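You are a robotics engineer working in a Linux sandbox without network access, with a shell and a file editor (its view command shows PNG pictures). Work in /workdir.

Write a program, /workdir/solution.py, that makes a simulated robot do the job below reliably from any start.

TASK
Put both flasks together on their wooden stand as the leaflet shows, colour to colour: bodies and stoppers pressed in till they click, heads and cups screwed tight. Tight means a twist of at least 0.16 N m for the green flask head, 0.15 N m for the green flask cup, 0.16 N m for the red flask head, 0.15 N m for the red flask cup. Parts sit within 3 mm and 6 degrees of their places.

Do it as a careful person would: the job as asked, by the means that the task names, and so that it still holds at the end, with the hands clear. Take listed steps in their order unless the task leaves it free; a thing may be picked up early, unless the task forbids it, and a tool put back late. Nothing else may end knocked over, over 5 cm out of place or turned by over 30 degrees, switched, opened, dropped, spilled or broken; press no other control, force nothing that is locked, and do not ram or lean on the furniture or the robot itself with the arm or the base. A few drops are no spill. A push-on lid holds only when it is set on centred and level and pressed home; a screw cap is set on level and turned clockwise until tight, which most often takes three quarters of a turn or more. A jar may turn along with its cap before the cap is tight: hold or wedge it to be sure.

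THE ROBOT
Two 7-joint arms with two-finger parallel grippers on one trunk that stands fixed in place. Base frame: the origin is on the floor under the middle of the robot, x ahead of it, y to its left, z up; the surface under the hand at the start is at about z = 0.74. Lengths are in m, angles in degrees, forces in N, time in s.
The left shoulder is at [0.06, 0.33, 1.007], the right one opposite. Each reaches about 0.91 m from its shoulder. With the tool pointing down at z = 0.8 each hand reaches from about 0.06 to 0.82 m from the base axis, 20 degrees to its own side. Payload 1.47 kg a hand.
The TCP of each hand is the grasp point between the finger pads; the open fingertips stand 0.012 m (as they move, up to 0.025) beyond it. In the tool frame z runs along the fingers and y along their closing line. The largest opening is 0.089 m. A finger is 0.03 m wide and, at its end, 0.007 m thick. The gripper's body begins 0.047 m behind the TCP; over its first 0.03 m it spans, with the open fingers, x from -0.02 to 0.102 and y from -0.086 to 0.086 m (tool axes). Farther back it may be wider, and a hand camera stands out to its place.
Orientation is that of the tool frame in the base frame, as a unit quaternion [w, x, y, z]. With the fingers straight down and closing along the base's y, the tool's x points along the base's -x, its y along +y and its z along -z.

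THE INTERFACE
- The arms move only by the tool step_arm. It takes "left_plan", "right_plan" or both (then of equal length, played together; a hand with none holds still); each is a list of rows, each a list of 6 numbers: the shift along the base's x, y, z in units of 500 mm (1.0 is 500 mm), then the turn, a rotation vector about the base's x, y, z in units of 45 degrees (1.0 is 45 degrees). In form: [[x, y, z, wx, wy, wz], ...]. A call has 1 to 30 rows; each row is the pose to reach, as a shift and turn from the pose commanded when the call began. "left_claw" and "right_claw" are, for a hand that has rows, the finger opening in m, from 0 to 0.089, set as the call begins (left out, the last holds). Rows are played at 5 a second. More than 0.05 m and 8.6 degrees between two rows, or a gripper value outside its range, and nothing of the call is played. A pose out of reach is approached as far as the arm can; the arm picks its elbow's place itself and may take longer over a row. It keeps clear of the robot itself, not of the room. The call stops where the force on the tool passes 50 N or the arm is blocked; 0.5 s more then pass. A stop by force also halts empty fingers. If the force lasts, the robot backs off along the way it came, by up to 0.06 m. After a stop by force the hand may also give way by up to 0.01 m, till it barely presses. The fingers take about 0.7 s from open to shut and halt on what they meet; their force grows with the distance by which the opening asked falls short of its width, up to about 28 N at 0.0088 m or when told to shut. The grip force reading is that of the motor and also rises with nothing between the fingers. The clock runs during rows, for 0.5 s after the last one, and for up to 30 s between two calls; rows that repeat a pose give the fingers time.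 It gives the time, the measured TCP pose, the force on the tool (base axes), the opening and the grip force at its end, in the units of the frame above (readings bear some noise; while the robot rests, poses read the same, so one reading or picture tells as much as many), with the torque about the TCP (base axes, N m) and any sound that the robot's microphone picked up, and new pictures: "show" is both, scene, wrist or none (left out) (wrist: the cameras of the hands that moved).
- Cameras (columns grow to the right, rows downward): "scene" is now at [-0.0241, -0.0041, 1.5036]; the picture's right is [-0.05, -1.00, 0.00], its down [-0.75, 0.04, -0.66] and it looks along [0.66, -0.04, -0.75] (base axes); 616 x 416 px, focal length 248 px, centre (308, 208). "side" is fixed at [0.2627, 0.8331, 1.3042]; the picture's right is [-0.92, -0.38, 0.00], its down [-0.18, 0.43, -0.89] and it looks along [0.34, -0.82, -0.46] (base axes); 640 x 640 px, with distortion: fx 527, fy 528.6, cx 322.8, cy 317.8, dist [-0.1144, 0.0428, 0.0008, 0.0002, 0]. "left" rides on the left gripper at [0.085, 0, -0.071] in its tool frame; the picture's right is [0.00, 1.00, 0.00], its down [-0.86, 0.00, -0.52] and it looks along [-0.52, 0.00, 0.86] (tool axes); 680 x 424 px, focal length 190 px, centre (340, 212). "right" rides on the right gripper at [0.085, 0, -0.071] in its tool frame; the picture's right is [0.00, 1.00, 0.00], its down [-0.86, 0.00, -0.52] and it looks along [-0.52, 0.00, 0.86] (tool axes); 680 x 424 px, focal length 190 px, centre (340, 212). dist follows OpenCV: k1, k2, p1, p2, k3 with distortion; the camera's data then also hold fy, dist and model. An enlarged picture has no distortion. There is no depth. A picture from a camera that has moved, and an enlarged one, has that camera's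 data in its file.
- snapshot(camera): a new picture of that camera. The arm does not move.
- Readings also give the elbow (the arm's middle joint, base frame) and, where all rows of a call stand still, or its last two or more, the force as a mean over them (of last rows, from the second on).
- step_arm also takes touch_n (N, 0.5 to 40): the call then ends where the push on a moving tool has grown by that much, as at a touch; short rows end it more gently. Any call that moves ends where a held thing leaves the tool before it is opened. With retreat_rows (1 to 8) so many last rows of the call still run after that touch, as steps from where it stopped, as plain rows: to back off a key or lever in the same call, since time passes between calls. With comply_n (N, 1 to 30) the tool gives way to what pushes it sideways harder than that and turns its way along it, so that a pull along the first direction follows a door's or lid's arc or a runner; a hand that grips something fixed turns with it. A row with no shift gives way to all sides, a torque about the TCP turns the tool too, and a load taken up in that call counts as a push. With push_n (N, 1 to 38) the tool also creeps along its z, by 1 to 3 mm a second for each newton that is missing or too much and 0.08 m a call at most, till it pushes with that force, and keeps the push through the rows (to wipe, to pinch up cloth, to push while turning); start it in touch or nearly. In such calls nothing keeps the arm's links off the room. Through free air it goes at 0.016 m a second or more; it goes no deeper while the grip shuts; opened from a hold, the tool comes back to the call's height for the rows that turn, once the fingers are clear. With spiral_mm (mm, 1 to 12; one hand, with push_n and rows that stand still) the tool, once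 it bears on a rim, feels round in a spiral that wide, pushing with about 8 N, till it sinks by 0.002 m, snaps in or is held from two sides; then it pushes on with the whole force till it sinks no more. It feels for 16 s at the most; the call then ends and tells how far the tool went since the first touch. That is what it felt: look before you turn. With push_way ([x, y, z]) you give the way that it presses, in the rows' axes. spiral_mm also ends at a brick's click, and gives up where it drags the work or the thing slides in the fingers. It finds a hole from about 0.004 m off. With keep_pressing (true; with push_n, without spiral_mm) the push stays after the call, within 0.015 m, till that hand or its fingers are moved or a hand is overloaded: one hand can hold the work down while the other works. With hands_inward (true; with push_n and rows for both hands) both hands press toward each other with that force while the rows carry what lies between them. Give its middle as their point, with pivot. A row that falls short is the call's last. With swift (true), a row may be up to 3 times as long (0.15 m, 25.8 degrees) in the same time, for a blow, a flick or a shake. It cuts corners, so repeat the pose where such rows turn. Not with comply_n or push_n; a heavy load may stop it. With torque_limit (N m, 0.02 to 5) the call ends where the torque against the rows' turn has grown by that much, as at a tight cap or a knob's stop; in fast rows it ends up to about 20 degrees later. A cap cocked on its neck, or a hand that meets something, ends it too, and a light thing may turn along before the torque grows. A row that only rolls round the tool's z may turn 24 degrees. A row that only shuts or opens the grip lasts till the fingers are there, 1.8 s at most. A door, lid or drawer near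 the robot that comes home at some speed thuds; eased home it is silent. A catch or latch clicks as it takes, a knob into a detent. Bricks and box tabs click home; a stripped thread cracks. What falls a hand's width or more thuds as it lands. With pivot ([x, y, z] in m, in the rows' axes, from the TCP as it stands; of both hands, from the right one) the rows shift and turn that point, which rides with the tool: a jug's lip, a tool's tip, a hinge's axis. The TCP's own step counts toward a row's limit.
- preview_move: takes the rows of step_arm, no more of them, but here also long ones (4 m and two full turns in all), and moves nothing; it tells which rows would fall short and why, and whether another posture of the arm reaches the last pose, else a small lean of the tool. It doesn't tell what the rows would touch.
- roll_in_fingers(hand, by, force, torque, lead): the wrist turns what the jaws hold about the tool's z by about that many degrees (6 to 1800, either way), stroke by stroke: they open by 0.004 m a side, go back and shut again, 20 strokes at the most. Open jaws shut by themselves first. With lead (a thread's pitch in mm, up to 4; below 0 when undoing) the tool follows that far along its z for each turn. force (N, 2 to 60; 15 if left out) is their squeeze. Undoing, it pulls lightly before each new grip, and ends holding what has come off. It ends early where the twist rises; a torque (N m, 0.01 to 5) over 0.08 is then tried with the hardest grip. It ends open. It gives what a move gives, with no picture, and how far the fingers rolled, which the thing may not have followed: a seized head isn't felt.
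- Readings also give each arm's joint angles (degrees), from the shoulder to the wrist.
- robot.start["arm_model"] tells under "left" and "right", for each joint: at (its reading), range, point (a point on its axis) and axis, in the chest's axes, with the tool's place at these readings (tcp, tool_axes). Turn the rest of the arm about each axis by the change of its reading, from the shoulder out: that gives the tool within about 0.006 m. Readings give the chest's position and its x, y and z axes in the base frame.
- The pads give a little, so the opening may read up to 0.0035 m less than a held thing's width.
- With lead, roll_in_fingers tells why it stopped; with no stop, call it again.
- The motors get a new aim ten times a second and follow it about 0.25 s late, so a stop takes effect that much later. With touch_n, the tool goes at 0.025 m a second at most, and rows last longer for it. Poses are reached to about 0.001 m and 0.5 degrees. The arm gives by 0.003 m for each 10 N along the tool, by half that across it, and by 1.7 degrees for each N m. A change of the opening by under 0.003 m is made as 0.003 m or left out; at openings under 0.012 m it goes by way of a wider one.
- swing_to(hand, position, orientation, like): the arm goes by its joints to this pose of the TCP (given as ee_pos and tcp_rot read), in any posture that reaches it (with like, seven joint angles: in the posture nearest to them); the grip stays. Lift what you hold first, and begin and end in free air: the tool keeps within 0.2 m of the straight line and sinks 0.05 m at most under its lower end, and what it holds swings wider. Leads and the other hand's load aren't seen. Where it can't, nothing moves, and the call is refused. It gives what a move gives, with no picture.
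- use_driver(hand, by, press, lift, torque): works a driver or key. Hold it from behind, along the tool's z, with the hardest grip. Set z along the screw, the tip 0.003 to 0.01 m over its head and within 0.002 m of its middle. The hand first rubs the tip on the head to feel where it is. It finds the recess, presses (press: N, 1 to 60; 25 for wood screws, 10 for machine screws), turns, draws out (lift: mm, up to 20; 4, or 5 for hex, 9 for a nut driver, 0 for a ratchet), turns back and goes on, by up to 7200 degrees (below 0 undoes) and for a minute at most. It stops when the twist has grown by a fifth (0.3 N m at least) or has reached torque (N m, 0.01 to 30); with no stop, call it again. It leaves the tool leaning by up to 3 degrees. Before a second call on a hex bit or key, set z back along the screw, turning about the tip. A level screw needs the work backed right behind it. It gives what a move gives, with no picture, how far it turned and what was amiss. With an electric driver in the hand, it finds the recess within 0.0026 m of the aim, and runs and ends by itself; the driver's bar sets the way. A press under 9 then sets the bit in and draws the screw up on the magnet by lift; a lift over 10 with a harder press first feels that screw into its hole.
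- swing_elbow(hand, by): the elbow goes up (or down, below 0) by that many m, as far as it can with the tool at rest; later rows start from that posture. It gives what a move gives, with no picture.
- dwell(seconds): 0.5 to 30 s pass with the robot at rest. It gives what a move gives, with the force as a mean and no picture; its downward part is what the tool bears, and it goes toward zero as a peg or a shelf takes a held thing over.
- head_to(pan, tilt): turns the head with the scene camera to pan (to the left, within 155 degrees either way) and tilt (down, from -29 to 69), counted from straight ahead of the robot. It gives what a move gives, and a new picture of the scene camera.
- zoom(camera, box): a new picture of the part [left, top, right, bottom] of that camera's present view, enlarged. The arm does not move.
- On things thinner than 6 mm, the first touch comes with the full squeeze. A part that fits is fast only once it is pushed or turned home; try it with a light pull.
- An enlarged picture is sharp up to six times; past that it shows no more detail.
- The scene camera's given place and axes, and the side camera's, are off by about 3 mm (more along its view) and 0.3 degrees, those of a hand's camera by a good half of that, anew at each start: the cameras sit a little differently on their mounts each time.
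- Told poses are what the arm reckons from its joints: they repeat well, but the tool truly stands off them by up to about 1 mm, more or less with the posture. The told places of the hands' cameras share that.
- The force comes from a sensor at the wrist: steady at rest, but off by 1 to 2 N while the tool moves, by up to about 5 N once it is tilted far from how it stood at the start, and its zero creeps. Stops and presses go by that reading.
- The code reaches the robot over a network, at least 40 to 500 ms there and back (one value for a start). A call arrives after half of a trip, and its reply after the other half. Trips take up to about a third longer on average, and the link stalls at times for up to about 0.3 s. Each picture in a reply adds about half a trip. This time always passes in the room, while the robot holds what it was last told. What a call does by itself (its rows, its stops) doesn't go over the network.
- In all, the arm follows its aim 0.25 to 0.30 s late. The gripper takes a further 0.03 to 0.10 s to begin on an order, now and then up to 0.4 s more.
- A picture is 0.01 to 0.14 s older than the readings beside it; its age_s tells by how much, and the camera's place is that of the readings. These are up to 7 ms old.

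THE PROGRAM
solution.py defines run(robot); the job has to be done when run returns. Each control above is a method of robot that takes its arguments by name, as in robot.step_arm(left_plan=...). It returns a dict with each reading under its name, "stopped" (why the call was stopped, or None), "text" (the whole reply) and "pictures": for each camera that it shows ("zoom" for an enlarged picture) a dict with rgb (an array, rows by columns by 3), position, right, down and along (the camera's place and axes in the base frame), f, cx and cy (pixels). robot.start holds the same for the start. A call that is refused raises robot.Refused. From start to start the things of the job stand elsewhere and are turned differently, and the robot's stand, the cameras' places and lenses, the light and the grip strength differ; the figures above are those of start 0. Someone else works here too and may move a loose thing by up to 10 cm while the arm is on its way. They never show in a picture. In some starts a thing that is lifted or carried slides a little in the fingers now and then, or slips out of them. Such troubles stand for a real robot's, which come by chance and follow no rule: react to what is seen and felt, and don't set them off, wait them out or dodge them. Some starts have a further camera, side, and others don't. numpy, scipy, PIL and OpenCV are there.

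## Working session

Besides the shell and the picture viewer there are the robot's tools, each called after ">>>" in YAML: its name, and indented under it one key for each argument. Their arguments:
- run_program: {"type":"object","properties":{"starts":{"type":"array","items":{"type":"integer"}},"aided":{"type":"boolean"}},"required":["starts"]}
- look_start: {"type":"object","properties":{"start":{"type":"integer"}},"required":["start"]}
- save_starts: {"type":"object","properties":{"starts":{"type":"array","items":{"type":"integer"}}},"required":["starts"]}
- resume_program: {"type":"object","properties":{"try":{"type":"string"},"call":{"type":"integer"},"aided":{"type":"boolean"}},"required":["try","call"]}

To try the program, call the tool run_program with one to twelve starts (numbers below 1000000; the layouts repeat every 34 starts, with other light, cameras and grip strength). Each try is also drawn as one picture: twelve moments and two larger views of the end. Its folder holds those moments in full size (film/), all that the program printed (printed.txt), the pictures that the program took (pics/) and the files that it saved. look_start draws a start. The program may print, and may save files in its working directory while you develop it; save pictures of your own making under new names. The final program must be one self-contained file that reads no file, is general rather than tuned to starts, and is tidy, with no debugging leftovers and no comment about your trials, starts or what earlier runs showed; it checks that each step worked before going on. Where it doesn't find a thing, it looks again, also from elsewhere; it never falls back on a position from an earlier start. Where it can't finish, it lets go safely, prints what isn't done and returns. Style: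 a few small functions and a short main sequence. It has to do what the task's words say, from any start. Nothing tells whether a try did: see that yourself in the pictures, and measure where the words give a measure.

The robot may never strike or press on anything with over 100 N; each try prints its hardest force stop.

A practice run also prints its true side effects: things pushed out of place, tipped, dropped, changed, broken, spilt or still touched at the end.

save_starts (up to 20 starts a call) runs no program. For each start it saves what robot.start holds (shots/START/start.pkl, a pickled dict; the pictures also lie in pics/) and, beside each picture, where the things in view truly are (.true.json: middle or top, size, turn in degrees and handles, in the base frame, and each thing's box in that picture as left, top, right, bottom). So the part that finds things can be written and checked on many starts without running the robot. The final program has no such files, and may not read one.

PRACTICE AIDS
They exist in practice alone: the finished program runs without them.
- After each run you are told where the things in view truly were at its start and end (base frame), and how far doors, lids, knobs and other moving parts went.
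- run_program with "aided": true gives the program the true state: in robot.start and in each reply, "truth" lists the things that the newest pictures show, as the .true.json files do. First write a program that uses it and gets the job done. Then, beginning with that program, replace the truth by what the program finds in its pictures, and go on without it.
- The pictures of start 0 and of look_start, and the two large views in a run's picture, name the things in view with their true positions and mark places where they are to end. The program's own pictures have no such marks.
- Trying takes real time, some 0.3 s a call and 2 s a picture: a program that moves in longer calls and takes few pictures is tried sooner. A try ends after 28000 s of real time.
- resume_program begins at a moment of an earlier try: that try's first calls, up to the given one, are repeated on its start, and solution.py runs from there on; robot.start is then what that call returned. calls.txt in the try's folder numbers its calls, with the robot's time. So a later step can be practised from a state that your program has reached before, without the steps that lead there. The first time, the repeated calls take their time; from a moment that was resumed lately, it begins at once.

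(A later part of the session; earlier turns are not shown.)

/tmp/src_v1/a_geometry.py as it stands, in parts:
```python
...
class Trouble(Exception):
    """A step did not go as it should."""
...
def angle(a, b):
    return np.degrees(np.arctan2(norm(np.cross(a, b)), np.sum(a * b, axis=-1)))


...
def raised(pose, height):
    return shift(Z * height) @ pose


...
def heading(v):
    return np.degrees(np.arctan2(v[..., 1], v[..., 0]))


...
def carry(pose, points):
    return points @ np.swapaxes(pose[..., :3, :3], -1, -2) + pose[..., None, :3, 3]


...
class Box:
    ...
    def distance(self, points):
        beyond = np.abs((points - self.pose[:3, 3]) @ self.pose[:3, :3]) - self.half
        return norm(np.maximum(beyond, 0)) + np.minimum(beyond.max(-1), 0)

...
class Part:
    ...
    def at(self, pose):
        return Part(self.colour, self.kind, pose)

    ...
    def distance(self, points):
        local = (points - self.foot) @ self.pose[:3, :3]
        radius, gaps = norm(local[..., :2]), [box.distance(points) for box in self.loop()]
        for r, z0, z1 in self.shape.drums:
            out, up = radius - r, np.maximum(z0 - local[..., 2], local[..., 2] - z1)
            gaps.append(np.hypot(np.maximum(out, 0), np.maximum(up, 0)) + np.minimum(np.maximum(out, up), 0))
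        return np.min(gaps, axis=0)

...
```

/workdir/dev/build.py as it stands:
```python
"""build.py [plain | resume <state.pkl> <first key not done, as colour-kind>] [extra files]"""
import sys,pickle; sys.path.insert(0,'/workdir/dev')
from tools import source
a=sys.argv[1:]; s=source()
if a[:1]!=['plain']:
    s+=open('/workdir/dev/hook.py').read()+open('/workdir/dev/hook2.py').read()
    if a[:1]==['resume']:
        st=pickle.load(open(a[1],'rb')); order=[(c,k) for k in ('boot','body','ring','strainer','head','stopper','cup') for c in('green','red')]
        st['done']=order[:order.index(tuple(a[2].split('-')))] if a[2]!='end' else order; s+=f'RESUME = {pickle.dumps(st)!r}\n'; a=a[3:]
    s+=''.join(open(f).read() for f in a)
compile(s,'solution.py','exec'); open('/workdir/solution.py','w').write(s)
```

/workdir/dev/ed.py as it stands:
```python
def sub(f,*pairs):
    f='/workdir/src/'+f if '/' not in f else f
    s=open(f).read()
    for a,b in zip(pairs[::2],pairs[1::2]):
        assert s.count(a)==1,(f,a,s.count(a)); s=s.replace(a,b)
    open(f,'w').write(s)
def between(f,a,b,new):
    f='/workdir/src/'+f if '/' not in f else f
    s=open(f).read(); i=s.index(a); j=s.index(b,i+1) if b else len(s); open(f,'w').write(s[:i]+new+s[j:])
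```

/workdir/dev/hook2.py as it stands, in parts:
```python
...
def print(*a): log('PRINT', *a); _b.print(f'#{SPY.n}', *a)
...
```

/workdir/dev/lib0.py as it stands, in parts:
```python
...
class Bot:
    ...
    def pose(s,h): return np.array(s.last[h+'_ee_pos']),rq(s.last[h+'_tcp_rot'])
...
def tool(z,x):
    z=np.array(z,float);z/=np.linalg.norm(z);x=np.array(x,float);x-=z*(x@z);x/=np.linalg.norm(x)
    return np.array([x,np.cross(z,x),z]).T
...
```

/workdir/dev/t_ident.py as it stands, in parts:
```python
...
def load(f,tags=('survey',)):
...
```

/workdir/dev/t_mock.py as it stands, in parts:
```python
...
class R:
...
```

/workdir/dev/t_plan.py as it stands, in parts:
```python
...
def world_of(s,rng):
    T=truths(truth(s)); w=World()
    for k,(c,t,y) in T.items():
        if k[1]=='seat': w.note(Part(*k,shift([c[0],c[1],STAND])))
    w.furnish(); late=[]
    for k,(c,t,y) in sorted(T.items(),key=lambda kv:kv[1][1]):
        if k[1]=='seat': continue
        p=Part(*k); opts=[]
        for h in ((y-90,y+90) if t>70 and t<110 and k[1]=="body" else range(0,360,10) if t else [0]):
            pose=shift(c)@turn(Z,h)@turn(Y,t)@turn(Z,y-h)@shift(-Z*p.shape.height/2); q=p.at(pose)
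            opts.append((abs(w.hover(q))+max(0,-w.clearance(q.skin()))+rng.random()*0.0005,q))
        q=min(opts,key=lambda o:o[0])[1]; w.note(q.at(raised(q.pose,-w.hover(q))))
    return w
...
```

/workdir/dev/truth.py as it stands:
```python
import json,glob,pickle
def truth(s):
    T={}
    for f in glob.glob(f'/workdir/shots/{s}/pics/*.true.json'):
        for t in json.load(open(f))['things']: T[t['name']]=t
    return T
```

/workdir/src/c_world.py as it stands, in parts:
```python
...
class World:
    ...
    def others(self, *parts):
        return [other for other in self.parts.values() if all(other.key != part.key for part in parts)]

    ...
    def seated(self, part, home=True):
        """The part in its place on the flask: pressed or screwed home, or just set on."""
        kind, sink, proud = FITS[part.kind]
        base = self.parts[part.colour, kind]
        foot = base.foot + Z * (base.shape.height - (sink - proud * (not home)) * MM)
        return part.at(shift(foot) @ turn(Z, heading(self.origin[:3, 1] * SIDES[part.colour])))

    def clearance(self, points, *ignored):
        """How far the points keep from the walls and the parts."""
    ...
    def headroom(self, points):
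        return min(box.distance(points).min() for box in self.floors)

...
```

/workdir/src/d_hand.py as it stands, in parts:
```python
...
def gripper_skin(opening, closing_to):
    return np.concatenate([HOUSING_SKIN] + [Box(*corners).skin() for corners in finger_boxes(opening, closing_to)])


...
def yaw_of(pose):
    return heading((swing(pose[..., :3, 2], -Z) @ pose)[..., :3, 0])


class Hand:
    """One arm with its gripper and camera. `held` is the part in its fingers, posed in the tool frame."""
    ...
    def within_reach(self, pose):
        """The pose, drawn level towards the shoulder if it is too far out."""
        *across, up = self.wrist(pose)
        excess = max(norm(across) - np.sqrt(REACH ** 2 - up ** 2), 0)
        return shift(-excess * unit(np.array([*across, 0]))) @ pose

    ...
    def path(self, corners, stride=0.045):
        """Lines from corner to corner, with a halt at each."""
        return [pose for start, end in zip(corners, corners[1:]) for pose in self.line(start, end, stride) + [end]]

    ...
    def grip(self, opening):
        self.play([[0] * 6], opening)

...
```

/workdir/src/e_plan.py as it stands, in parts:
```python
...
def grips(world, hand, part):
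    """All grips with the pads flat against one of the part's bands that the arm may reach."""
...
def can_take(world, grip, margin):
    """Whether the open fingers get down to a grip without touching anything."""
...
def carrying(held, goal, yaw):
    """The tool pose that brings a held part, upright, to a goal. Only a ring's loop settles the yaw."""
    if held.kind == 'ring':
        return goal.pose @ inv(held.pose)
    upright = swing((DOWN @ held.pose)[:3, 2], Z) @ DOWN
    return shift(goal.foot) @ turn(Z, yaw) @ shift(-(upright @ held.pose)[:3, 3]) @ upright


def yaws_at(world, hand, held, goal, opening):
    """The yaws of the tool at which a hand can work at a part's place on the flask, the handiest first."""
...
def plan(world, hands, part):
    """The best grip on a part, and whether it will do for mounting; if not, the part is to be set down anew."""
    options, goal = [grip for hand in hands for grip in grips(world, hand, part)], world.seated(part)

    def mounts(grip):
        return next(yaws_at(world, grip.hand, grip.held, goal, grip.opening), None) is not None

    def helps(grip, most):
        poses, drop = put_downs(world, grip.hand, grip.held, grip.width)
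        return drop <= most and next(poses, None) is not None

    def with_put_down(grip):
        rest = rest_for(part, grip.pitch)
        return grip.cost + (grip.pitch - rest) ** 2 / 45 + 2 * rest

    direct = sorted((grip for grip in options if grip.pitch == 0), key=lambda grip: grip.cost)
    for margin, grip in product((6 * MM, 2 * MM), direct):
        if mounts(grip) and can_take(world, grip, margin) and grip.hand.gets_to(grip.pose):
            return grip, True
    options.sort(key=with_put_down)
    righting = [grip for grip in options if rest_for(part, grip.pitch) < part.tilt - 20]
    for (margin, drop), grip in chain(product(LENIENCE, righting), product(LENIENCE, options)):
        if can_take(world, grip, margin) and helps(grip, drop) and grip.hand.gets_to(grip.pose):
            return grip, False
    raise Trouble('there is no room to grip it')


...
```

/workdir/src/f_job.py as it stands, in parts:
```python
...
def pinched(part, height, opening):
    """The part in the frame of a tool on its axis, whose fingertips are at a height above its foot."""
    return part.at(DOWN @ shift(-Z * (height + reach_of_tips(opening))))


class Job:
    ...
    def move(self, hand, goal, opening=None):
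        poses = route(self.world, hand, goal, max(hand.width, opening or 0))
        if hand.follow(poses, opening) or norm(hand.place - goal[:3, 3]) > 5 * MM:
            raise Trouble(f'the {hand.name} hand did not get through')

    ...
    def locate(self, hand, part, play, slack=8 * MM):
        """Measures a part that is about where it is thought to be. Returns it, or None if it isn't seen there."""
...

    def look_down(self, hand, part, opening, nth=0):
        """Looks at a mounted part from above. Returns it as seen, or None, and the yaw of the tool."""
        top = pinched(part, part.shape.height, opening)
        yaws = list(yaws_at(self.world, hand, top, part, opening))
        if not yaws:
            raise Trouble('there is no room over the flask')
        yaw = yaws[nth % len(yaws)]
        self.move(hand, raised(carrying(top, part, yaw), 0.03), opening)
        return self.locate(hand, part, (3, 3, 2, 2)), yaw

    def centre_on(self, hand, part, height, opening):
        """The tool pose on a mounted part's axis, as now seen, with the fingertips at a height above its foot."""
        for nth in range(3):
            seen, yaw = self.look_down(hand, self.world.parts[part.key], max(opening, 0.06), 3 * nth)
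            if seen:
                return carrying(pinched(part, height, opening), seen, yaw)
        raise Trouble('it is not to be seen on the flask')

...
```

```bash
cd /workdir; python3 - <<'E'
import sys; sys.path.insert(0,'dev')
from ed import *
between('f_job.py','    def look_down(','    def centre_on','''    def look_down(self, hand, part, opening, nth=0):
        """Looks at a mounted part from above. Returns it as seen, or None, and the yaw of the tool."""
        low, top = (pinched(part, height, opening) for height in (part.shape.bands[0][1], part.shape.height))
        yaws = list(yaws_at(self.world, hand, low, part, opening))
        if not yaws:
            raise Trouble('there is no room over the flask')
        yaw = yaws[nth % len(yaws)]
        self.move(hand, hand.within_reach(raised(carrying(top, part, yaw), 0.03)), opening)
        return self.locate(hand, part, (3, 3, 2, 2)), yaw

''')
sub('e_plan.py','''    options, goal = [grip for hand in hands for grip in grips(world, hand, part)], world.seated(part)

    def mounts(grip):
        return next(yaws_at(world, grip.hand, grip.held, goal, grip.opening), None) is not None
''','''    options, goal = [grip for hand in hands for grip in grips(world, hand, part)], world.seated(part)

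    def mounts(grip):
        goals = (goal.at(raised(goal.pose, height)) for height in (0, 0.015))
        return all(list(yaws_at(world, grip.hand, grip.held, goal, grip.opening)) for goal in goals)
''')
E
cat > /tmp/d1.py <<'E'
import sys; sys.path.insert(0,'/workdir/dev')
from t_mock import *
s=28
w=t_plan.world_of(s,np.random.default_rng(s)); r=R(pickle.load(open(f'/workdir/shots/{s}/start.pkl','rb'))); hands=[Hand(r,'left'),Hand(r,'right')]
for p in w.others(): print(p,(p.middle*1e3).round(),round(p.tilt),round(heading(p.axis)))
p=w.parts['red','body']
G=[g for h in hands for g in grips(w,h,p)]
print(len(G))
for g in sorted(G,key=lambda g:g.cost)[:25]:
    sk=carry(g.pose,gripper_skin(g.opening,g.width))
    print(g.hand.name,round(g.cost),g.pitch,'tilt',round(angle(g.pose[:3,2],-Z)),'yaw',round(yaw_of(g.pose)),can_take(w,g,.002),[round(b.distance(sk).min()*1e3) for b in w.walls],round(w.clearance(sk,p)*1e3),round(w.headroom(sk)*1e3))
E
python3 /tmp/d1.py
```

```text
green seat [653.  70. 764.] 0 0
red seat [653. -50. 764.] 0 0
green boot [522. -55. 759.] 0 0
green strainer [ 692. -368.  771.] 0 0
red boot [ 610. -314.  759.] 0 0
red ring [531. 369. 754.] 0 0
red strainer [774. 272. 771.] 0 0
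green head [635. 285. 768.] 0 0
green stopper [711. 324. 758.] 0 0
green cup [753. -11. 764.] 0 0
red head [ 696. -270.  768.] 0 0
red stopper [ 689. -167.  758.] 0 0
red cup [704. 194. 764.] 0 0
green ring [ 510. -280.  752.] 20 170
red body [ 870. -340.  767.] 90 74
green body [704. 433. 770.] 99 -4
76
right 89 90 tilt 30 yaw 74 False [291, -10, 262] -10 0
right 92 105 tilt 33 yaw 78 False [316, -8, 221] -8 -3
right 94 90 tilt 30 yaw -106 False [343, -10, 210] -10 0
right 94 105 tilt 33 yaw -102 False [370, -8, 184] -8 -3
right 105 90 tilt 30 yaw 74 False [298, -8, 256] -8 0
right 106 90 tilt 30 yaw 74 False [284, -12, 269] -12 0
right 109 90 tilt 30 yaw 74 False [291, -6, 262] -6 3
right 109 105 tilt 33 yaw 78 False [310, -8, 228] -8 -1
right 110 90 tilt 30 yaw -106 False [350, -8, 203] -8 0
right 111 105 tilt 33 yaw -102 False [364, -8, 191] -8 -1
right 111 90 tilt 30 yaw -106 False [336, -12, 216] -12 0
right 112 105 tilt 33 yaw 78 False [316, -3, 221] -3 0
right 114 90 tilt 30 yaw -106 False [343, -6, 210] -6 3
right 114 105 tilt 33 yaw -102 False [370, -3, 184] -3 0
right 115 90 tilt 30 yaw 74 False [291, -8, 263] -8 3
right 119 105 tilt 33 yaw 78 False [317, -6, 221] -6 0
right 120 90 tilt 30 yaw -106 False [343, -8, 210] -8 3
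right 121 105 tilt 33 yaw -102 False [371, -6, 184] -6 0
right 123 120 tilt 41 yaw -98 False [384, -5, 153] -5 -2
right 124 120 tilt 41 yaw 82 False [341, -5, 153] -5 -2
right 125 90 tilt 30 yaw 74 False [298, -4, 256] -4 3
right 126 90 tilt 30 yaw 74 False [284, -7, 269] -7 3
right 129 105 tilt 33 yaw 78 False [310, -4, 228] -4 1
right 130 90 tilt 30 yaw -106 False [350, -4, 203] -4 3
right 131 105 tilt 33 yaw -102 False [364, -4, 191] -4 1
```

View /workdir/shots/28/pics/000_scene.png

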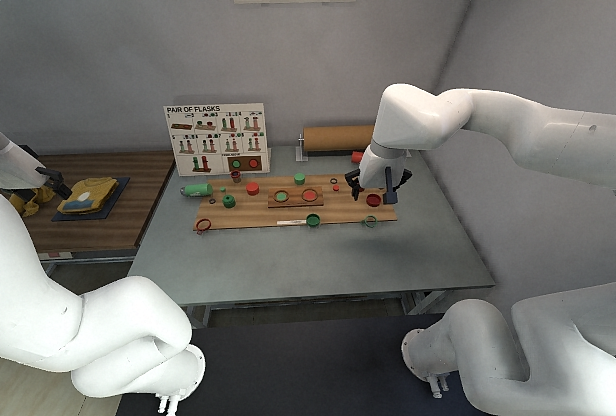

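```bash
cd /workdir; ls shots/28/pics shots/19/pics; python3 - <<'E'
import cv2,numpy as np,os
ims=[]
for s in (28,19):
    a=cv2.imread(f'shots/{s}/pics/000_scene.png'); b=cv2.imread(f'shots/{s}/pics/000_right.png')
    row=[cv2.resize(a[100:230,260:460],(660,424),interpolation=cv2.INTER_CUBIC),b]
    ims.append(np.hstack(row))
cv2.imwrite('/tmp/o.png',np.vstack(ims))
E
```

```text
shots/19/pics:
000_left.json
000_left.png
000_left.true.json
000_right.json
000_right.png
000_right.true.json
000_scene.json
000_scene.png
000_scene.true.json
000_side.json
000_side.png
000_side.true.json

shots/28/pics:
000_left.json
000_left.png
000_left.true.json
000_right.json
000_right.png
000_right.true.json
000_scene.json
000_scene.png
000_scene.true.json
000_side.json
000_side.png
000_side.true.json
```

View /tmp/o.png

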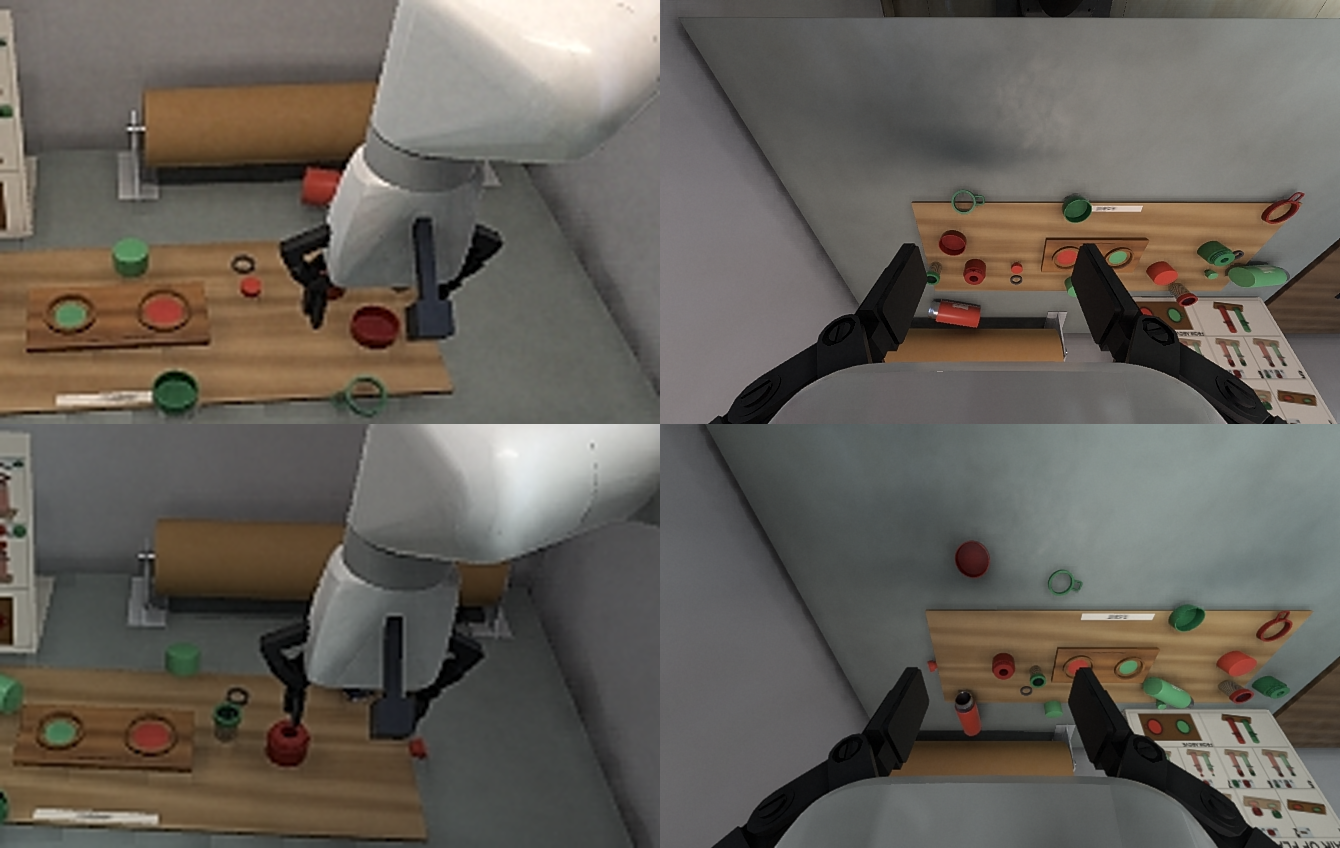

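```bash
cd /workdir; sed -i 's/for h in ((y-90,y+90) if t>70/for h in ((-106,) if s==28 and k==("red","body") else (y-90,y+90) if t>70/' dev/t_plan.py
(python3 dev/t_mock.py 3 14 16 $(seq 34 2 60) > /tmp/m1.txt 2>&1 &) ; timeout 570 python3 dev/t_mock.py 28 30 32 $(seq 35 2 59) > /tmp/m2.txt 2>&1; sleep 5; sort -n /tmp/m1.txt /tmp/m2.txt | sed 's/<<Both flasks are put together.>>/OK/; s/ [gr]-[a-z]*[0-9]*>0\b//g' | cut -c1-330
```

```text
3 58s t509! OK
14 45s t492 OK
16 36s t419 OK
28 57s t530 g-body99>90! OK
30 53s t540 r-body90>90 OK
32 60s t491 OK
34 39s t437 OK
35 25s t399 OK
36 30s t417 OK
37 39s t488 OK
38 39s t457! r-body90>90 OK
39 33s t446 r-body90>90 OK
40 36s t440 r-body90>90 OK
41 41s t436 r-body91>90 OK
42 22s t394 OK
43 29s t459 g-body90>90 OK
44 40s t461 OK
45 59s t503! r-body90>90! OK
46 30s t477 g-body90>90 OK
47 39s t495! r-stopper180>90! r-stopper90>57 OK
48 46s t478 g-body90>90 OK
49 29s t421 OK
50 36s t401 OK
51 41s t480 g-stopper180>90! g-stopper90>57 OK
52 46s t466 OK
53 41s t474 g-body90>90! OK
54 36s t437 <<green boot: there is no room over the flask>> g-body90>90 OK
```

```bash
cd /workdir; pkill -f t_mock; python3 dev/build.py
```

```text
(no output)
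```

>>> run_program:
  starts: [3,13,19,28,24,14,9,17]
  aided: true

```text
start 3: the program ran to its end; ended at 1210 s after 562 calls; force stops 0; side effects: none; picture: runs/022_start3/film.png
truly, at the start (base frame, m): green flask boot middle [0.509, -0.17, 0.758], turned 99.0 degrees; green carry ring middle [0.609, -0.489, 0.754], turned 138.0 degrees; small tea strainer middle [0.656, -0.261, 0.771], turned -41.0 degrees; red flask boot middle [0.508, -0.253, 0.758], turned -24.0 degrees; red carry ring middle [0.532, 0.284, 0.753], turned -125.0 degrees; large tea strainer middle [0.736, 0.236, 0.771], turned -35.0 degrees; green flask body middle [0.651, 0.318, 0.772], turned 89.0 degrees; green flask head middle [0.656, 0.157, 0.768], turned 101.0 degrees; green spout stopper middle [0.807, 0.222, 0.75], turned -105.0 degrees; green flask cup middle [0.68, -0.364, 0.764], turned 138.0 degrees; red flask body middle [0.776, -0.358, 0.776], turned 174.0 degrees; red flask head middle [0.8, -0.187, 0.767], turned -177.0 degrees; red spout stopper middle [0.725, -0.455, 0.758], turned 58.0 degrees; red flask cup middle [0.653, 0.085, 0.764], turned -90.0 degrees; flask stand middle [0.653, -0.09, 0.758], turned -90.0 degrees; flask kit board middle [0.653, -0.09, 0.747], turned -90.0 degrees
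truly, at the end (base frame, m): green flask boot middle [0.654, -0.029, 0.771], turned 86.0 degrees; green carry ring middle [0.654, -0.02, 0.869], turned 89.0 degrees; small tea strainer middle [0.654, -0.029, 0.875], turned 24.0 degrees; red flask boot middle [0.655, -0.149, 0.771], turned -8.0 degrees; red carry ring middle [0.655, -0.157, 0.887], turned -90.0 degrees; large tea strainer middle [0.655, -0.148, 0.893], turned -70.0 degrees; green flask body middle [0.654, -0.029, 0.826], turned 45.0 degrees; green flask head middle [0.654, -0.029, 0.894], turned 124.0 degrees; green spout stopper middle [0.654, -0.029, 0.914], turned -43.0 degrees; green flask cup middle [0.654, -0.029, 0.917], turned 174.0 degrees; red flask body middle [0.655, -0.149, 0.835], turned -6.0 degrees; red flask head middle [0.655, -0.149, 0.912], turned -99.0 degrees; red spout stopper middle [0.655, -0.149, 0.932], turned 77.0 degrees; red flask cup middle [0.655, -0.149, 0.935], turned -91.0 degrees
#562 Both flasks are put together.
end t1210 calls 562

start 13: the program ran to its end; ended at 1170 s after 509 calls; force stops 0; side effects: none; picture: runs/022_start13/film.png
truly, at the start (base frame, m): green flask boot middle [0.49, 0.222, 0.759], turned 170.0 degrees; green carry ring middle [0.304, -0.101, 0.744], turned 98.0 degrees; small tea strainer middle [0.6, -0.205, 0.771], turned -12.0 degrees; red flask boot middle [0.492, 0.007, 0.759], turned -148.0 degrees; red carry ring middle [0.478, 0.406, 0.753], turned 149.0 degrees; large tea strainer middle [0.734, 0.375, 0.771], turned -120.0 degrees; green flask body middle [0.695, 0.173, 0.773], turned 178.0 degrees; green flask head middle [0.667, 0.527, 0.759], turned 29.0 degrees; green spout stopper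 middle [0.665, 0.303, 0.758], turned 161.0 degrees; green flask cup middle [0.726, -0.05, 0.764], turned -83.0 degrees; red flask body middle [0.712, -0.204, 0.776], turned 149.0 degrees; red flask head middle [0.695, -0.322, 0.768], turned -36.0 degrees; red spout stopper middle [0.777, -0.112, 0.749], turned 62.0 degrees; red flask cup middle [0.609, 0.337, 0.764], turned -5.0 degrees; flask stand middle [0.603, 0.06, 0.758], turned -90.0 degrees; flask kit board middle [0.603, 0.06, 0.747], turned -90.0 degrees
truly, at the end (base frame, m): green flask boot middle [0.604, 0.12, 0.771], turned 147.0 degrees; green carry ring middle [0.604, 0.128, 0.869], turned 88.0 degrees; small tea strainer middle [0.604, 0.119, 0.875], turned 23.0 degrees; red flask boot middle [0.605, 0.0, 0.771], turned -168.0 degrees; red carry ring middle [0.605, -0.008, 0.887], turned -89.0 degrees; large tea strainer middle [0.604, 0.0, 0.893], turned 179.0 degrees; green flask body middle [0.604, 0.12, 0.826], turned 10.0 degrees; green flask head middle [0.604, 0.12, 0.894], turned 7.0 degrees; green spout stopper middle [0.604, 0.12, 0.914], turned 135.0 degrees; green flask cup middle [0.604, 0.12, 0.917], turned -50.0 degrees; red flask body middle [0.605, 0.0, 0.835], turned -14.0 degrees; red flask head middle [0.605, 0.0, 0.912], turned 7.0 degrees; red spout stopper middle [0.605, 0.0, 0.932], turned 69.0 degrees; red flask cup middle [0.605, 0.0, 0.935], turned -21.0 degrees
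#509 Both flasks are put together.
end t1170 calls 509

start 19: the program ran to its end; ended at 456 s after 257 calls; force stops 0; side effects: pressed on wall x- with the arm or base; pressed on window with the arm or base; picture: runs/022_start19/film.png
truly, at the start (base frame, m): green flask boot middle [0.524, 0.243, 0.759], turned 56.0 degrees; green carry ring middle [0.459, -0.01, 0.744], turned 81.0 degrees; small tea strainer middle [0.67, -0.048, 0.771], turned 30.0 degrees; red flask boot middle [0.414, -0.184, 0.75], turned -26.0 degrees; red carry ring middle [0.547, 0.45, 0.753], turned -169.0 degrees; large tea strainer middle [0.72, 0.453, 0.771], turned 10.0 degrees; green flask body middle [0.73, 0.294, 0.773], turned 76.0 degrees; green flask head middle [0.722, 0.563, 0.759], turned -81.0 degrees; green spout stopper middle [0.788, 0.307, 0.758], turned 17.0 degrees; green flask cup middle [0.807, 0.014, 0.761], turned -27.0 degrees; red flask body middle [0.806, -0.222, 0.775], turned 3.0 degrees; red flask head middle [0.646, -0.127, 0.768], turned -156.0 degrees; red spout stopper middle [0.656, -0.299, 0.752], turned 178.0 degrees; red flask cup middle [0.639, 0.414, 0.764], turned -66.0 degrees; flask stand middle [0.653, 0.11, 0.758], turned -90.0 degrees; flask kit board middle [0.653, 0.11, 0.747], turned -90.0 degrees
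truly, at the end (base frame, m): green flask boot middle [0.653, 0.17, 0.771], turned 41.0 degrees; green carry ring middle [0.653, 0.178, 0.869], turned 89.0 degrees; small tea strainer middle [0.454, -0.001, 0.762], turned 101.0 degrees; red flask boot middle [0.653, 0.05, 0.771], turned -36.0 degrees; red carry ring middle [0.653, 0.042, 0.887], turned -90.0 degrees; large tea strainer middle [0.72, 0.453, 0.771], turned 10.0 degrees; green flask body middle [0.653, 0.17, 0.826], turned 41.0 degrees; green flask head middle [0.722, 0.563, 0.759], turned -81.0 degrees; green spout stopper middle [0.788, 0.307, 0.758], turned 18.0 degrees; green flask cup middle [0.807, 0.014, 0.761], turned -27.0 degrees; red flask body middle [0.653, 0.05, 0.835], turned -40.0 degrees; red flask head middle [0.646, -0.127, 0.768], turned -156.0 degrees; red spout stopper middle [0.656, -0.299, 0.752], turned 178.0 degrees; red flask cup middle [0.639, 0.414, 0.764], turned -66.0 degrees
#243 green strainer: the right hand did not get through
#244 green strainer: the right hand did not get through
#245 green strainer: the right hand did not get through
#246 green strainer: the right hand did not get through
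#247 green strainer: the right hand did not get through
#248 red strainer: the right hand did not get through
#249 red strainer: the right hand did not get through
#250 red strainer: the right hand did not get through
#251 red strainer: the right hand did not get through
#252 red strainer: the right hand did not get through
#253 hands: the right hand did not get through
#254 hands: the right hand did not get through
#255 hands: the right hand did not get through
#256 hands: the right hand did not get through
#257 hands: the right hand did not get through
#257 Not done: green strainer, red strainer, green head, red head, green stopper, red stopper, green cup, red cup
end t455 calls 257

start 28: the program ran to its end; ended at 999 s after 574 calls; force stops 0; side effects: none; picture: runs/022_start28/film.png
truly, at the start (base frame, m): green flask boot middle [0.522, -0.055, 0.759], turned 108.0 degrees; green carry ring middle [0.509, -0.272, 0.752], turned 96.0 degrees; small tea strainer middle [0.692, -0.368, 0.771], turned 121.0 degrees; red flask boot middle [0.61, -0.314, 0.759], turned 175.0 degrees; red carry ring middle [0.523, 0.371, 0.753], turned 168.0 degrees; large tea strainer middle [0.774, 0.272, 0.771], turned 165.0 degrees; green flask body middle [0.704, 0.433, 0.77], turned 86.0 degrees; green flask head middle [0.635, 0.285, 0.768], turned 145.0 degrees; green spout stopper middle [0.711, 0.324, 0.758], turned 59.0 degrees; green flask cup middle [0.753, -0.011, 0.764], turned -133.0 degrees; red flask body middle [0.87, -0.34, 0.767], turned -16.0 degrees; red flask head middle [0.696, -0.27, 0.768], turned -156.0 degrees; red spout stopper middle [0.689, -0.167, 0.758], turned 154.0 degrees; red flask cup middle [0.704, 0.194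, 0.764], turned 80.0 degrees; flask stand middle [0.653, 0.01, 0.758], turned -90.0 degrees; folded yellow t-shirt middle [0.708, 0.878, 0.778], turned -89.0 degrees
truly, at the end (base frame, m): green flask boot middle [0.653, 0.07, 0.771], turned 85.0 degrees; green carry ring middle [0.653, 0.078, 0.869], turned 90.0 degrees; small tea strainer middle [0.692, -0.368, 0.771], turned 121.0 degrees; red flask boot middle [0.654, -0.05, 0.771], turned -159.0 degrees; red carry ring middle [0.653, -0.058, 0.887], turned -91.0 degrees; large tea strainer middle [0.774, 0.272, 0.771], turned 165.0 degrees; green flask body middle [0.653, 0.07, 0.826], turned 77.0 degrees; green flask head middle [0.635, 0.285, 0.768], turned 145.0 degrees; green spout stopper middle [0.711, 0.324, 0.758], turned 59.0 degrees; green flask cup middle [0.753, -0.011, 0.764], turned -133.0 degrees; red flask body middle [0.654, -0.05, 0.835], turned 165.0 degrees; red flask head middle [0.696, -0.27, 0.768], turned -156.0 degrees; red spout stopper middle [0.689, -0.167, 0.758], turned 154.0 degrees; red flask cup middle [0.704, 0.194, 0.764], turned 80.0 degrees
#151 red body: it slipped out of the fingers
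#249 green ring: it is not in its place
#284 green ring: it is not to be found
#318 green ring: it is not to be found
#352 green ring: it is not to be found
#386 green ring: it is not to be found
#422 red ring: it is not in its place
#461 red ring: it is not to be found
#499 red ring: it is not to be found
#536 red ring: it is not to be found
#574 red ring: it is not to be found
#574 Not done: green ring, red ring, green strainer, red strainer, green head, red head, green stopper, red stopper, green cup, red cup
end t999 calls 574

start 24: the program ran to its end; ended at 580 s after 295 calls; force stops 0; side effects: pressed on window with the arm or base; picture: runs/022_start24/film.png
truly, at the start (base frame, m): green flask boot middle [0.37, 0.38, 0.75], turned -106.0 degrees; green carry ring middle [0.393, 0.041, 0.744], turned -82.0 degrees; small tea strainer middle [0.655, -0.286, 0.757], turned 176.0 degrees; red flask boot middle [0.529, -0.25, 0.757], turned -62.0 degrees; red carry ring middle [0.532, 0.457, 0.753], turned -51.0 degrees; large tea strainer middle [0.732, 0.402, 0.771], turned 105.0 degrees; green flask body middle [0.712, 0.285, 0.773], turned -119.0 degrees; green flask head middle [0.712, 0.484, 0.768], turned 136.0 degrees; green spout stopper middle [0.602, 0.482, 0.758], turned -22.0 degrees; green flask cup middle [0.715, 0.155, 0.764], turned -178.0 degrees; red flask body middle [0.713, 0.041, 0.776], turned -83.0 degrees; red flask head middle [0.603, -0.103, 0.768], turned -90.0 degrees; red spout stopper middle [0.73, -0.194, 0.758], turned 64.0 degrees; red flask cup middle [0.647, 0.605, 0.755], turned -24.0 degrees; flask stand middle [0.603, 0.16, 0.758], turned -90.0 degrees; flask kit board middle [0.603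, 0.16, 0.747], turned -90.0 degrees
truly, at the end (base frame, m): green flask boot middle [0.603, 0.22, 0.771], turned -117.0 degrees; green carry ring middle [0.603, 0.229, 0.869], turned 91.0 degrees; small tea strainer middle [0.655, -0.286, 0.757], turned 176.0 degrees; red flask boot middle [0.602, 0.1, 0.771], turned -28.0 degrees; red carry ring middle [0.602, 0.091, 0.887], turned -92.0 degrees; large tea strainer middle [0.602, 0.1, 0.893], turned 33.0 degrees; green flask body middle [0.603, 0.22, 0.826], turned -87.0 degrees; green flask head middle [0.712, 0.484, 0.768], turned 136.0 degrees; green spout stopper middle [0.602, 0.482, 0.758], turned -22.0 degrees; green flask cup middle [0.715, 0.155, 0.764], turned -178.0 degrees; red flask body middle [0.602, 0.1, 0.835], turned -108.0 degrees; red flask head middle [0.602, 0.1, 0.912], turned -113.0 degrees; red spout stopper middle [0.73, -0.194, 0.758], turned 64.0 degrees; red flask cup middle [0.647, 0.605, 0.755], turned -24.0 degrees
#223 green strainer: the right hand did not get through
#226 green strainer: the right hand did not get through
#229 green strainer: the right hand did not get through
#232 green strainer: the right hand did not get through
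#235 green strainer: the right hand did not get through
#286 red stopper: the right hand did not get through
#287 red stopper: the right hand did not get through
#288 red stopper: the right hand did not get through
#289 red stopper: the right hand did not get through
#290 red stopper: the right hand did not get through
#291 hands: the right hand did not get through
#292 hands: the right hand did not get through
#293 hands: the right hand did not get through
#294 hands: the right hand did not get through
#295 hands: the right hand did not get through
#295 Not done: green strainer, green head, green stopper, red stopper, green cup, red cup
end t580 calls 295

start 14: the program ran to its end; ended at 1213 s after 570 calls; force stops 0; side effects: none; picture: runs/022_start14/film.png
truly, at the start (base frame, m): green flask boot middle [0.448, 0.07, 0.75], turned 101.0 degrees; green carry ring middle [0.534, -0.451, 0.753], turned 68.0 degrees; small tea strainer middle [0.702, -0.451, 0.771], turned 129.0 degrees; red flask boot middle [0.52, -0.254, 0.759], turned 147.0 degrees; red carry ring middle [0.531, 0.221, 0.753], turned 149.0 degrees; large tea strainer middle [0.785, 0.168, 0.771], turned -84.0 degrees; green flask body middle [0.739, 0.308, 0.773], turned -86.0 degrees; green flask head middle [0.653, 0.173, 0.768], turned -90.0 degrees; green spout stopper middle [0.664, 0.293, 0.758], turned 13.0 degrees; green flask cup middle [0.76, -0.183, 0.764], turned 114.0 degrees; red flask body middle [0.737, -0.381, 0.776], turned -159.0 degrees; red flask head middle [0.635, -0.34, 0.768], turned -124.0 degrees; red spout stopper middle [0.721, -0.292, 0.758], turned -3.0 degrees; red flask cup middle [0.749, 0.094, 0.764], turned 55.0 degrees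; flask stand middle [0.653, -0.09, 0.758], turned -90.0 degrees; flask kit board middle [0.653, -0.09, 0.747], turned -90.0 degrees
truly, at the end (base frame, m): green flask boot middle [0.653, -0.029, 0.771], turned 70.0 degrees; green carry ring middle [0.653, -0.02, 0.869], turned 90.0 degrees; small tea strainer middle [0.653, -0.028, 0.875], turned 155.0 degrees; red flask boot middle [0.654, -0.149, 0.771], turned 162.0 degrees; red carry ring middle [0.654, -0.156, 0.887], turned -91.0 degrees; large tea strainer middle [0.654, -0.149, 0.893], turned -123.0 degrees; green flask body middle [0.653, -0.029, 0.826], turned 12.0 degrees; green flask head middle [0.653, -0.029, 0.894], turned -117.0 degrees; green spout stopper middle [0.653, -0.029, 0.914], turned -14.0 degrees; green flask cup middle [0.653, -0.029, 0.917], turned 141.0 degrees; red flask body middle [0.654, -0.149, 0.835], turned 132.0 degrees; red flask head middle [0.654, -0.149, 0.912], turned -107.0 degrees; red spout stopper middle [0.654, -0.149, 0.932], turned 9.0 degrees; red flask cup middle [0.654, -0.149, 0.935], turned 14.0 degrees
#226 red ring: the fingers did not get hold of it
#230 red ring: it is no longer where it was
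#570 Both flasks are put together.
end t1213 calls 570

start 9: the program ran to its end; ended at 1110 s after 524 calls; force stops 0; side effects: none; picture: runs/022_start9/film.png
truly, at the start (base frame, m): green flask boot middle [0.468, 0.203, 0.759], turned 176.0 degrees; green carry ring middle [0.387, -0.149, 0.744], turned 118.0 degrees; small tea strainer middle [0.627, -0.382, 0.757], turned -175.0 degrees; red flask boot middle [0.456, 0.001, 0.757], turned -98.0 degrees; red carry ring middle [0.555, 0.315, 0.753], turned -161.0 degrees; large tea strainer middle [0.715, 0.172, 0.771], turned -67.0 degrees; green flask body middle [0.726, 0.252, 0.773], turned -162.0 degrees; green flask head middle [0.68, 0.45, 0.768], turned -13.0 degrees; green spout stopper middle [0.63, 0.36, 0.758], turned -161.0 degrees; green flask cup middle [0.741, -0.13, 0.764], turned -144.0 degrees; red flask body middle [0.717, -0.03, 0.776], turned 165.0 degrees; red flask head middle [0.742, -0.245, 0.768], turned 108.0 degrees; red spout stopper middle [0.717, -0.313, 0.758], turned 30.0 degrees; red flask cup middle [0.634, 0.224, 0.764], turned 147.0 degrees; flask stand middle [0.603, 0.06, 0.758], turned -90.0 degrees; flask kit board middle [0.603, 0.06, 0.747], turned -90.0 degrees
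truly, at the end (base frame, m): green flask boot middle [0.604, 0.12, 0.771], turned 156.0 degrees; green carry ring middle [0.604, 0.128, 0.869], turned 90.0 degrees; small tea strainer middle [0.604, 0.12, 0.875], turned -144.0 degrees; red flask boot middle [0.603, 0.0, 0.771], turned -64.0 degrees; red carry ring middle [0.603, -0.009, 0.887], turned -89.0 degrees; large tea strainer middle [0.603, 0.0, 0.893], turned -63.0 degrees; green flask body middle [0.604, 0.12, 0.826], turned -10.0 degrees; green flask head middle [0.604, 0.12, 0.894], turned -31.0 degrees; green spout stopper middle [0.604, 0.12, 0.914], turned -177.0 degrees; green flask cup middle [0.604, 0.12, 0.917], turned -100.0 degrees; red flask body middle [0.603, 0.0, 0.835], turned 114.0 degrees; red flask head middle [0.603, 0.0, 0.912], turned 115.0 degrees; red spout stopper middle [0.603, 0.0, 0.932], turned 61.0 degrees; red flask cup middle [0.603, 0.0, 0.935], turned 105.0 degrees
#283 red strainer: it is not in its place
#524 Both flasks are put together.
end t1110 calls 524

start 17: the program ran to its end; ended at 1053 s after 521 calls; force stops 0; side effects: none; picture: runs/022_start17/film.png
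truly, at the start (base frame, m): green flask boot middle [0.485, 0.189, 0.759], turned -68.0 degrees; green carry ring middle [0.401, -0.08, 0.744], turned 50.0 degrees; small tea strainer middle [0.64, -0.2, 0.771], turned -107.0 degrees; red flask boot middle [0.505, -0.276, 0.759], turned -77.0 degrees; red carry ring middle [0.538, 0.336, 0.753], turned 79.0 degrees; large tea strainer middle [0.677, 0.518, 0.762], turned -93.0 degrees; green flask body middle [0.634, 0.382, 0.773], turned 151.0 degrees; green flask head middle [0.727, 0.326, 0.768], turned 177.0 degrees; green spout stopper middle [0.729, 0.491, 0.749], turned -89.0 degrees; green flask cup middle [0.644, -0.113, 0.764], turned -143.0 degrees; red flask body middle [0.717, 0.047, 0.776], turned -170.0 degrees; red flask head middle [0.737, -0.137, 0.768], turned 70.0 degrees; red spout stopper middle [0.753, -0.215, 0.752], turned 125.0 degrees; red flask cup middle [0.64, 0.279, 0.764], turned 96.0 degrees; flask stand middle [0.603, 0.06, 0.758], turned -90.0 degrees; flask kit board middle [0.603, 0.06, 0.747], turned -90.0 degrees
truly, at the end (base frame, m): green flask boot middle [0.604, 0.12, 0.771], turned -87.0 degrees; green carry ring middle [0.605, 0.128, 0.869], turned 89.0 degrees; small tea strainer middle [0.605, 0.12, 0.875], turned -68.0 degrees; red flask boot middle [0.604, -0.001, 0.771], turned -43.0 degrees; red carry ring middle [0.604, -0.009, 0.886], turned -90.0 degrees; large tea strainer middle [0.603, -0.001, 0.893], turned -120.0 degrees; green flask body middle [0.604, 0.12, 0.826], turned 169.0 degrees; green flask head middle [0.604, 0.12, 0.894], turned -158.0 degrees; green spout stopper middle [0.604, 0.12, 0.914], turned 41.0 degrees; green flask cup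 middle [0.405, 0.0, 0.755], turned -103.0 degrees; red flask body middle [0.604, -0.001, 0.835], turned 0.0 degrees; red flask head middle [0.604, -0.001, 0.911], turned 112.0 degrees; red spout stopper middle [0.604, -0.001, 0.932], turned -100.0 degrees; red flask cup middle [0.604, -0.001, 0.935], turned 70.0 degrees
#160 red body: it is no longer where it was
#469 green cup: the right hand did not get through
#470 green cup: the right hand did not get through
#471 green cup: the right hand did not get through
#472 green cup: the right hand did not get through
#473 green cup: the right hand did not get through
#474 red cup: the right hand did not get through
#521 Not done: green cup
end t1053 calls 521
```

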